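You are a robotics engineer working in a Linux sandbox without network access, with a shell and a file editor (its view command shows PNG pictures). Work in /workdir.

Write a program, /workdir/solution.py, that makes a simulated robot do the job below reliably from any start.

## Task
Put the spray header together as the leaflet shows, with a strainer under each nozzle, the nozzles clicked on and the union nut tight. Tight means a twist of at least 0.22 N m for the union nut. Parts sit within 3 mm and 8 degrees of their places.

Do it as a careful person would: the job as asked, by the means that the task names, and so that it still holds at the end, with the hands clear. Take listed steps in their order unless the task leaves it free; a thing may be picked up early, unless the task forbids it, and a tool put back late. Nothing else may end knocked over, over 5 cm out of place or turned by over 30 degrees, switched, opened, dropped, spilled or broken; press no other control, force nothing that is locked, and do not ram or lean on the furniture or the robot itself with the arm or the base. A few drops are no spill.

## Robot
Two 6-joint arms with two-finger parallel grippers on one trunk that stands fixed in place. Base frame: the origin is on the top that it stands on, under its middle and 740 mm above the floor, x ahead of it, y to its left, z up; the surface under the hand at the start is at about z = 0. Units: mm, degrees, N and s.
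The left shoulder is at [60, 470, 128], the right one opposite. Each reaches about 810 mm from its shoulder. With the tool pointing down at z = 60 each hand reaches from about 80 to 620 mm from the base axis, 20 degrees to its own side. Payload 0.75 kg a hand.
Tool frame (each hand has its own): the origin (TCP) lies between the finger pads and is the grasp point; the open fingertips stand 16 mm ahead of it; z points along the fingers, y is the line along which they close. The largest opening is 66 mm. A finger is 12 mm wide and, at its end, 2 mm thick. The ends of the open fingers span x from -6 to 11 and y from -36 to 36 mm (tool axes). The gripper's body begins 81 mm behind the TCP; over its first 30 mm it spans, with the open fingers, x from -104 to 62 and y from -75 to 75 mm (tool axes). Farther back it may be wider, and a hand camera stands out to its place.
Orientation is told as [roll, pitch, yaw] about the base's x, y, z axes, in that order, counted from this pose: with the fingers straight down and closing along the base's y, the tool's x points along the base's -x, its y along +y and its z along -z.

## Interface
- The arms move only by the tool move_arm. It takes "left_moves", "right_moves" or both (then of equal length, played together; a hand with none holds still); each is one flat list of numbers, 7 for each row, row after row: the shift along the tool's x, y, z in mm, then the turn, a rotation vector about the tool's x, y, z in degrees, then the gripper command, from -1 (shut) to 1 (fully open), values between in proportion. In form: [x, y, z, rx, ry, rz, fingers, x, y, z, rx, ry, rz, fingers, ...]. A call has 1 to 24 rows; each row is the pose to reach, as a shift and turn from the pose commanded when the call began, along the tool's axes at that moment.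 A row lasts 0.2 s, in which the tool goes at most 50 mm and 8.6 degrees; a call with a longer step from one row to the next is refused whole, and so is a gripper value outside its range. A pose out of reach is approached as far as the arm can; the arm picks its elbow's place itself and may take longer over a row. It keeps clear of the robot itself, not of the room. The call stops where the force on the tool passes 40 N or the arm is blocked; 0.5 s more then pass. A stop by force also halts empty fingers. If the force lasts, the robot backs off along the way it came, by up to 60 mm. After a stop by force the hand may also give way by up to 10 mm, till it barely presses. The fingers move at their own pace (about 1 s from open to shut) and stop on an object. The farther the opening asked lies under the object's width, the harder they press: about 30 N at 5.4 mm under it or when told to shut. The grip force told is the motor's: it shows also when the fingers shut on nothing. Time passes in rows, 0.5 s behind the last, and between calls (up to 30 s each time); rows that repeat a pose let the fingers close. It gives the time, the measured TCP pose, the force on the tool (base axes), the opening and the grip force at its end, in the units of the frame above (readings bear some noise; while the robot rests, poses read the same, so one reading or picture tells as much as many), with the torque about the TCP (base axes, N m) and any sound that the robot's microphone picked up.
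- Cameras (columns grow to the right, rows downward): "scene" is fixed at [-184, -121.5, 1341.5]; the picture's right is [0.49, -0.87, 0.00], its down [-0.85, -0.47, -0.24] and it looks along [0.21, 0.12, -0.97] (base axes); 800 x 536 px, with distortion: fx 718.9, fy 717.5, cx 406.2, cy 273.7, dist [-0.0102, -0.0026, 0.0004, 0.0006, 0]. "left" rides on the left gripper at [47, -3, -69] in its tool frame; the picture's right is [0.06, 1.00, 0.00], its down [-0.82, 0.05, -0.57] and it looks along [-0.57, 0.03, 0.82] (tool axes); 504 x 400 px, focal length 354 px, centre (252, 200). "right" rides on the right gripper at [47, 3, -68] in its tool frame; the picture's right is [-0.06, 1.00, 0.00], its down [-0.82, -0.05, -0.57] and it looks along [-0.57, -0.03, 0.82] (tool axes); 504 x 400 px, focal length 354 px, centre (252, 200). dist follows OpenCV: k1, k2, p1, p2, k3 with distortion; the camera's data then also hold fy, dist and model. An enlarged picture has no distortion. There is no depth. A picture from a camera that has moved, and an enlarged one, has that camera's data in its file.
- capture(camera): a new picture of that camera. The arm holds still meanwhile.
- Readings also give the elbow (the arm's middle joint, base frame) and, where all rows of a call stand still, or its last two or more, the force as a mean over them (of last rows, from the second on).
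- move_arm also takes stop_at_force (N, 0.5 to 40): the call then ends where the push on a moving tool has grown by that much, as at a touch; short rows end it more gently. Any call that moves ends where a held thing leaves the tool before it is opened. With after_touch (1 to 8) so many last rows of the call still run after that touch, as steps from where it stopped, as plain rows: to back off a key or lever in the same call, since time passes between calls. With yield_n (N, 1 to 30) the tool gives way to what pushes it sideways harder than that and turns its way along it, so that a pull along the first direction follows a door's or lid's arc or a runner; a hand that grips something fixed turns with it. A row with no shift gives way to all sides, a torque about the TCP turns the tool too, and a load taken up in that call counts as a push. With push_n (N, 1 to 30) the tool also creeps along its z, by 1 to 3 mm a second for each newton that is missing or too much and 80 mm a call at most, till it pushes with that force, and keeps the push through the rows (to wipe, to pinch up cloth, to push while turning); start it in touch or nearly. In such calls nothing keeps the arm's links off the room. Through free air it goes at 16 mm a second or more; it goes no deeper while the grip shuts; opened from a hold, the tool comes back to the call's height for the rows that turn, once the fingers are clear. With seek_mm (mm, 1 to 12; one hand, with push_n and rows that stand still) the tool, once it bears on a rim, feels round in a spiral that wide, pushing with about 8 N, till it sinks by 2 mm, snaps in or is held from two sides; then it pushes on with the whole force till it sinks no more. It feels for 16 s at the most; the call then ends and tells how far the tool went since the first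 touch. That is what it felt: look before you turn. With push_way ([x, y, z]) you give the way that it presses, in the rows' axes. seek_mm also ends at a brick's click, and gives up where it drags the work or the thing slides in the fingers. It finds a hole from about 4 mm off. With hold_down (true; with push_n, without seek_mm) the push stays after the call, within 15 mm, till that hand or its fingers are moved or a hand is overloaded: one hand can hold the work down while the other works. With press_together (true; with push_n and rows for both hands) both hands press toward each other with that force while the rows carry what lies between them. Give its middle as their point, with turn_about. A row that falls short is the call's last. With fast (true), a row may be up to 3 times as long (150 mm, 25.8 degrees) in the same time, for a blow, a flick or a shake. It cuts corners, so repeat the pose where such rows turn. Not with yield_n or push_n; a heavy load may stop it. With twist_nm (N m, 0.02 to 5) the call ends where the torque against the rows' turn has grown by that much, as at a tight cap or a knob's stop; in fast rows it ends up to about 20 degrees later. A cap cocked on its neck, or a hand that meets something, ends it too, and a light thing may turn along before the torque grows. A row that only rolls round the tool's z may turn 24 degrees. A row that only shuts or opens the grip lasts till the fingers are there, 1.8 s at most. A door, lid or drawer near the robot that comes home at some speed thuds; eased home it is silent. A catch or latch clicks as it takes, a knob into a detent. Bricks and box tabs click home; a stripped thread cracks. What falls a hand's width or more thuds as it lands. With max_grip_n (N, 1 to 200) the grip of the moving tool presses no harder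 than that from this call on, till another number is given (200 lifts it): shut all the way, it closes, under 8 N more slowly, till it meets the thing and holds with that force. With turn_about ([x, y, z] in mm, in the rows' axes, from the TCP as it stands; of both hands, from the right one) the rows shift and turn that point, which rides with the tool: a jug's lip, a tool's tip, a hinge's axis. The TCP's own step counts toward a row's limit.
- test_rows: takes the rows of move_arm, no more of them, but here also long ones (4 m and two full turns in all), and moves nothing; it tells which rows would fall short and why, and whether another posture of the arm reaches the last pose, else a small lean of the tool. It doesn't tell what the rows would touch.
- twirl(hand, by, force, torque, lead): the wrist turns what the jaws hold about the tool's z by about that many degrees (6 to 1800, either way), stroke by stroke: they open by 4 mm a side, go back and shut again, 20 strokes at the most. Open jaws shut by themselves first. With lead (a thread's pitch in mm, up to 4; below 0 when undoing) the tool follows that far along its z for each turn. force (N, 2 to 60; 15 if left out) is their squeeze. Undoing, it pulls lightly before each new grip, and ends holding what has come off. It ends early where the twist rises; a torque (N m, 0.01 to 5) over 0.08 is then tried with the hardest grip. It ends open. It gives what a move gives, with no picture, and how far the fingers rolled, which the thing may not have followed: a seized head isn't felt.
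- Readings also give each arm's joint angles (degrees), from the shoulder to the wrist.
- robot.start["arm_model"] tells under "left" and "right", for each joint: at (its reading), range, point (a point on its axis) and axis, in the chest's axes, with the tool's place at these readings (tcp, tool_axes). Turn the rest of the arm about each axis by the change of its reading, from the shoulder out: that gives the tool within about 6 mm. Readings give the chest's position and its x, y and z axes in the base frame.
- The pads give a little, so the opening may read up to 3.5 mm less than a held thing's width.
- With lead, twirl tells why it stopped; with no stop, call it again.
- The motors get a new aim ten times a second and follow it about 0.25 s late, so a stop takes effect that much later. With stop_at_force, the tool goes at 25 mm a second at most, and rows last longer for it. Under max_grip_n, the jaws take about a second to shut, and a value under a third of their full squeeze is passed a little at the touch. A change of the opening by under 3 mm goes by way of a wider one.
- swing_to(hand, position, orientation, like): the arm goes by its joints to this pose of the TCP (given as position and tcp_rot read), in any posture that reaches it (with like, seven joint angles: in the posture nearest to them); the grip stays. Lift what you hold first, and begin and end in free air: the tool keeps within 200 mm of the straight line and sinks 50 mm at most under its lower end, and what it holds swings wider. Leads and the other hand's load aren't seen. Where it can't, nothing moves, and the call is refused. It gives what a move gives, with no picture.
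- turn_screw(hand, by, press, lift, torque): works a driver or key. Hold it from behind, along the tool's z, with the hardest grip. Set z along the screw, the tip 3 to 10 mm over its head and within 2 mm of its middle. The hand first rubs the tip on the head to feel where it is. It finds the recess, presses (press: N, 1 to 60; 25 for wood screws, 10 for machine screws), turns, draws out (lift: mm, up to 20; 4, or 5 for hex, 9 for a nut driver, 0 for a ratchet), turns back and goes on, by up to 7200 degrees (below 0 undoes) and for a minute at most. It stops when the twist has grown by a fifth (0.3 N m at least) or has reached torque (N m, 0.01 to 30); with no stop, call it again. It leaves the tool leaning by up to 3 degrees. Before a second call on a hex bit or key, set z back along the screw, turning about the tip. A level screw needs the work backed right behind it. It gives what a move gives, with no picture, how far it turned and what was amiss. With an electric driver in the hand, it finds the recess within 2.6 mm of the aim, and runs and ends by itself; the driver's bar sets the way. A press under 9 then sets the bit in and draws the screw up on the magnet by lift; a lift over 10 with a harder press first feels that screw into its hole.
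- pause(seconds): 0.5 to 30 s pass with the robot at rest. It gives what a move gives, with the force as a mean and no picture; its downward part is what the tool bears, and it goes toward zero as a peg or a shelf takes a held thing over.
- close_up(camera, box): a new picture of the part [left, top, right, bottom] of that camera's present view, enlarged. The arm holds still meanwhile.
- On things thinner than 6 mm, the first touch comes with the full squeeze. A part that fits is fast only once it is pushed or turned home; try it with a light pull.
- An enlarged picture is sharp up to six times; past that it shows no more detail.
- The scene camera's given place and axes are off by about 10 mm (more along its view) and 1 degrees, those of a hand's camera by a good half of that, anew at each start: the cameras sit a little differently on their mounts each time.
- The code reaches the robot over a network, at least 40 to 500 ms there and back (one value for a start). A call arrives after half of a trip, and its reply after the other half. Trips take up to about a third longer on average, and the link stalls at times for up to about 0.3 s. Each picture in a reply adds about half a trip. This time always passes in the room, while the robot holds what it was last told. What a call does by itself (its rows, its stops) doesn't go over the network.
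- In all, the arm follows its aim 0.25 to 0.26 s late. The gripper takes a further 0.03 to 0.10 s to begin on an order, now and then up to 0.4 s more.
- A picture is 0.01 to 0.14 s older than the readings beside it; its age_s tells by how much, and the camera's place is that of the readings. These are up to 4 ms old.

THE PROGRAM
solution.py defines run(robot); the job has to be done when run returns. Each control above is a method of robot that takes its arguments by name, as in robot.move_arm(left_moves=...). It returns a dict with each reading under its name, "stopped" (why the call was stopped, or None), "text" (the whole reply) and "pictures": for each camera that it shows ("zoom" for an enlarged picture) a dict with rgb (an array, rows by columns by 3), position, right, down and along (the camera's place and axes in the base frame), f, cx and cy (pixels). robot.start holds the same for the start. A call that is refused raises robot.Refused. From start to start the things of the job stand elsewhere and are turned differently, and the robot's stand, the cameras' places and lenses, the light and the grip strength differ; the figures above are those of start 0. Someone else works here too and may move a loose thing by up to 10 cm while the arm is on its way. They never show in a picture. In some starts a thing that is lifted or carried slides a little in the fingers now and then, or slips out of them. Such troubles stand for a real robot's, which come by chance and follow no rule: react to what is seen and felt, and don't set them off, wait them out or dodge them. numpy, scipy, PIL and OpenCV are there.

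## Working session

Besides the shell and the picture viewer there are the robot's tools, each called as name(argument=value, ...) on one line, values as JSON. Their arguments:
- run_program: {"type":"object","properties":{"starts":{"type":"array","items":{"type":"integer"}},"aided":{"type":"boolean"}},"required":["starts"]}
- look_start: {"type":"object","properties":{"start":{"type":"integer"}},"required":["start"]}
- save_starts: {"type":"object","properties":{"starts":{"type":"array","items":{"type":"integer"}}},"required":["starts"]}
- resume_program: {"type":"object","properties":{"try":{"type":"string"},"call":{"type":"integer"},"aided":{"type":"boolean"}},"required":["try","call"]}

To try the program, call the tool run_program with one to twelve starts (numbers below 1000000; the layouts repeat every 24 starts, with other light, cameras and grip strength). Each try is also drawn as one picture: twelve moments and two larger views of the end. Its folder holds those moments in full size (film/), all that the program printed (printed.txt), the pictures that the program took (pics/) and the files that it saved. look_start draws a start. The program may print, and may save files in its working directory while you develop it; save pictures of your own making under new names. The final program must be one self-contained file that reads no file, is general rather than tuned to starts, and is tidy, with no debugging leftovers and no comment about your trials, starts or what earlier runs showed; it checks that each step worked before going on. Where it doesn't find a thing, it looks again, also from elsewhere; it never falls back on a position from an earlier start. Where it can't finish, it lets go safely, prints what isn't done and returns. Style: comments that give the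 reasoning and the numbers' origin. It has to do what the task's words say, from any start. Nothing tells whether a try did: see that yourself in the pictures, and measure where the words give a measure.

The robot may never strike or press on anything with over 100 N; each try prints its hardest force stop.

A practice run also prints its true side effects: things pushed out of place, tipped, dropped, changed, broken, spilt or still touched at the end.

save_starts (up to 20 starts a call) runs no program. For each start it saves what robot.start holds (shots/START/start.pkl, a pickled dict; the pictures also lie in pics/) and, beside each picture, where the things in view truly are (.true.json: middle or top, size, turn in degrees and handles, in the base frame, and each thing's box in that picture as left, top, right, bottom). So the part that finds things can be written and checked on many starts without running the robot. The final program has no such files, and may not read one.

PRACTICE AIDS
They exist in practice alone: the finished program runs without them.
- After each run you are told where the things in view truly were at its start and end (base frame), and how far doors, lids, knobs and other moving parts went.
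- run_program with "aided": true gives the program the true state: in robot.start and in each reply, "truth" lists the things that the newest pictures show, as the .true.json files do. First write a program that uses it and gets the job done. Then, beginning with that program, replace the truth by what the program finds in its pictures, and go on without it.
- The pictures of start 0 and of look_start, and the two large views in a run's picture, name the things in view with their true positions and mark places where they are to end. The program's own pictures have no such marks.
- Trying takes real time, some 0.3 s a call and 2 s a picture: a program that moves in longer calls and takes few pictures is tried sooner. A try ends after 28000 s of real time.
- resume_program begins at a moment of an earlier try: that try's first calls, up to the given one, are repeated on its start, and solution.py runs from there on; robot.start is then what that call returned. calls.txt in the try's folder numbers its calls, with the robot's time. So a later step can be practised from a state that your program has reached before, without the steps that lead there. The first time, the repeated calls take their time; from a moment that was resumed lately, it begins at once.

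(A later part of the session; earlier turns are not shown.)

```bash
cd /workdir && cmp solution.py tmp/final_057.py && echo same && wc -l solution.py && ls runs | tail -15 && ls runs/057_start69935
```

```text
same
1841 solution.py
056_start65
056_start68
056_start70
057_start364283
057_start401211
057_start475253
057_start497155
057_start546640
057_start55361
057_start603345
057_start613825
057_start626215
057_start68389
057_start69935
057_start917301
calls.txt
film
film.png
pics
printed.txt
solution.py
```

```bash
cd /workdir && for d in runs/057_*; do echo "== $d"; cat $d/printed.txt; done; grep -nEi "open\(|pickle|imwrite|truth|\.save|trial|debug|earlier run|start [0-9]" solution.py
```

```text
== runs/057_start364283
Taking stock, as the hose tail is not at [310.  73.].
The spray header is assembled.
== runs/057_start401211
Taking stock, as the blue nozzle is not at [ 178. -165.].
The spray header is assembled.
== runs/057_start475253
The spray header is assembled.
== runs/057_start497155
The spray header is assembled.
== runs/057_start546640
The spray header is assembled.
== runs/057_start55361
The spray header is assembled.
== runs/057_start603345
The spray header is assembled.
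== runs/057_start613825
The spray header is assembled.
== runs/057_start626215
The spray header is assembled.
== runs/057_start68389
The spray header is assembled.
== runs/057_start69935
The spray header is assembled.
== runs/057_start917301
The spray header is assembled.
758:def in_the_open(arm, pose, z):
771:        way = [*climb(arm, here), in_the_open(arm, here, z), in_the_open(arm, goal, z), *climb(arm, goal)[::-1]]
```

View /workdir/runs/057_start69935/film.png

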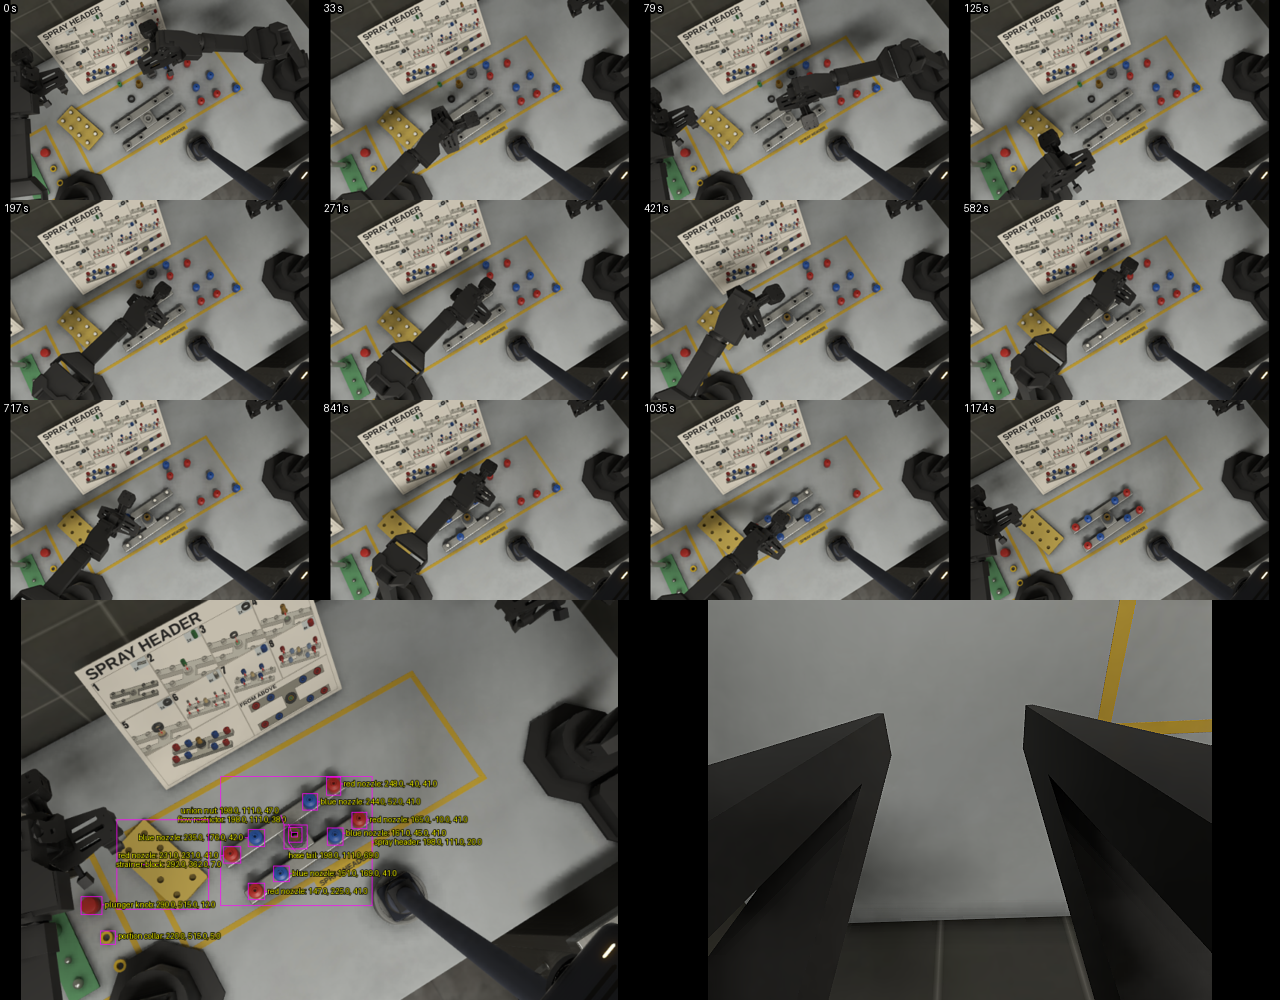

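View /workdir/runs/057_start364283/film.png

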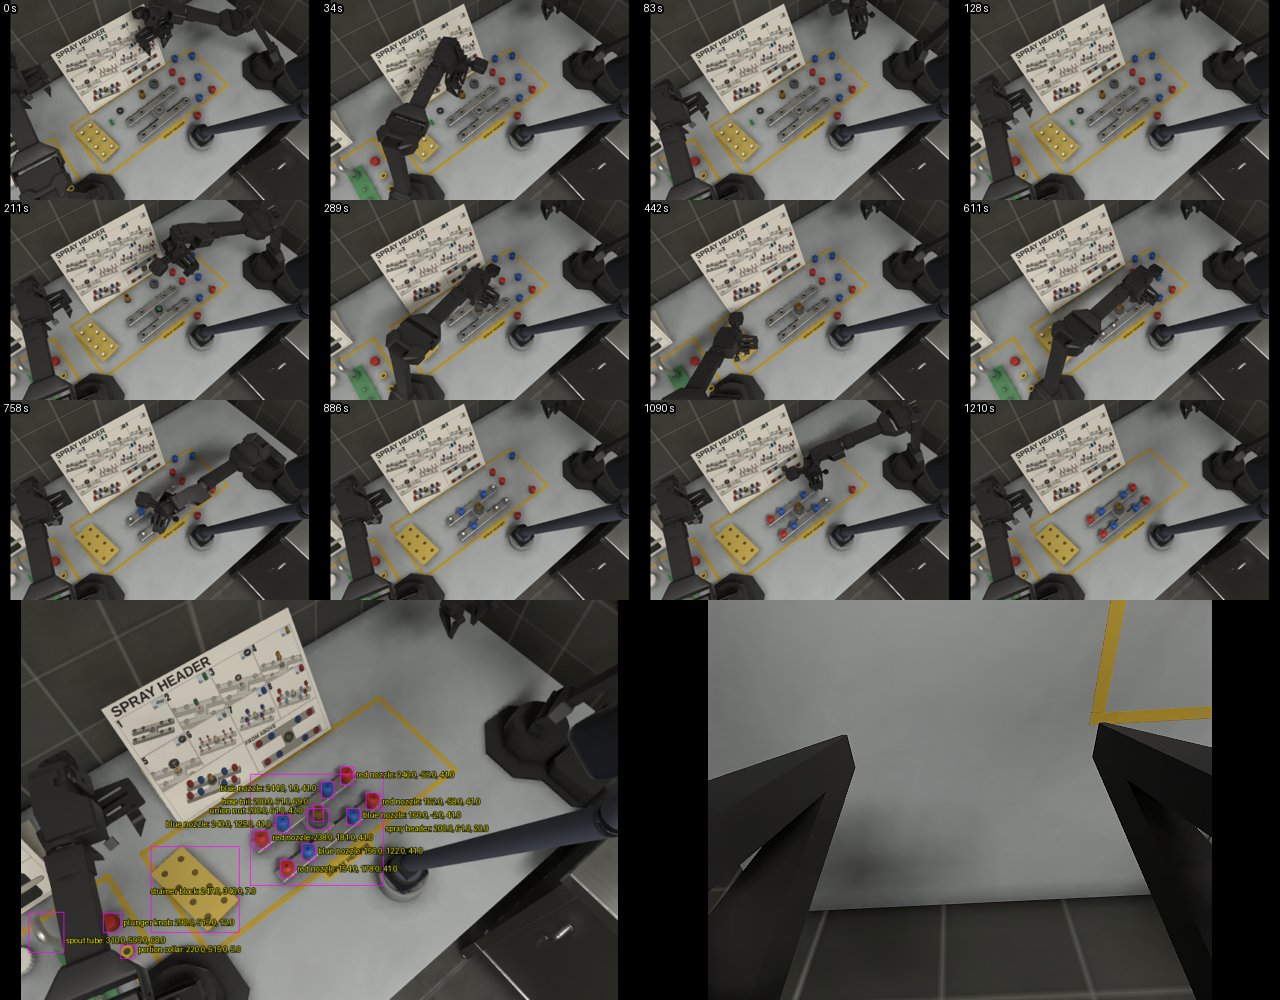

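```bash
cd /workdir && grep -nE "TIGHT|twist_nm|0\.22|click" solution.py | head -50; sed -n 1,60p solution.py
```

```text
1188:        self.fast = set()           # the mouths whose nozzle has clicked or whose nut is tight
1501:TIGHT = 0.5     # N m: twice what is asked, as the wrist's own friction is part of the reading
1614:        if height > entered and (attempt > 1 or not nozzle):        # seeking might click a nozzle on askew
1677:    def click(self, k):
1738:            snug = arm.roll(arm.pose()[5] - yaws[-1] - 25, 2, twist_nm=0.15)
1757:            if twists[-1] > TIGHT or min(twists[-4:]) > 0.7 * TIGHT:
1770:                    return self.tighten if kind is NUT else lambda: self.click(k)
1788:        return todo + [f"{kind.name} not {'tight' if kind is NUT else 'clicked on'}" for kind in loose]
"""Puts the spray header together as its leaflet shows.

The leaflet's order: flow restrictor, washer, hose tail and union nut (screwed tight) on the inlet; a strainer in
each of the eight ports; blue nozzles on the inner ports, red ones on the outer.

The parts fit within a millimetre or two, while the arms are off their readings by some millimetres and degrees. So:
1. Each arm looks at the header from all round. Its ports serve as a gauge for the joints' and cameras' errors.
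2. The loose parts are found by matching their outlines to the edges in the hands' pictures.
3. Each part is looked at again before it is gripped, and so are its place and its seat in the fingers before it
   is lowered. It is felt home, let go and looked at once more. One that no arm can take all the way is handed on
   by way of the table, and one that has fallen over is stood up first.
4. After any trouble, and at the end, the hands are emptied and the header and the table are looked over anew.

Units are mm, degrees and N, in the base frame; the table is at z = 0.
"""

from itertools import product
from operator import itemgetter

import cv2
import numpy as np
from scipy.optimize import least_squares, lsq_linear
from scipy.spatial.transform import Rotation

UP = np.array([0.0, 0.0, 1.0])
DOWN = np.diag([-1.0, 1.0, -1.0])       # the tool's axes at roll = pitch = yaw = 0
JOINTS = [0, 1, 3, 4, 5, 6]             # the third of the seven readings is no real joint
TIP = np.array([3.5, -0.5, 16.0])       # middle between the fingers' ends, in tool axes
FIRST, SECOND = itemgetter(0), itemgetter(1)


class Trouble(Exception):
    """A step did not go as it should."""


def unit(v):
    return v / np.linalg.norm(v, axis=-1, keepdims=True)


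def flat(v):
    """The level part of a vector."""
    return np.array([v[0], v[1], 0.0])


def at(p, z):
    return np.array([p[0], p[1], z], float)


def span(a, b):
    """Distance on the table."""
    return float(np.hypot(a[0] - b[0], a[1] - b[1]))


def lifted(pose, height):
    return pose + np.r_[0, 0, height, 0, 0, 0]


def heading(angle):
    return np.array([np.cos(np.radians(angle)), np.sin(np.radians(angle)), 0.0])
```

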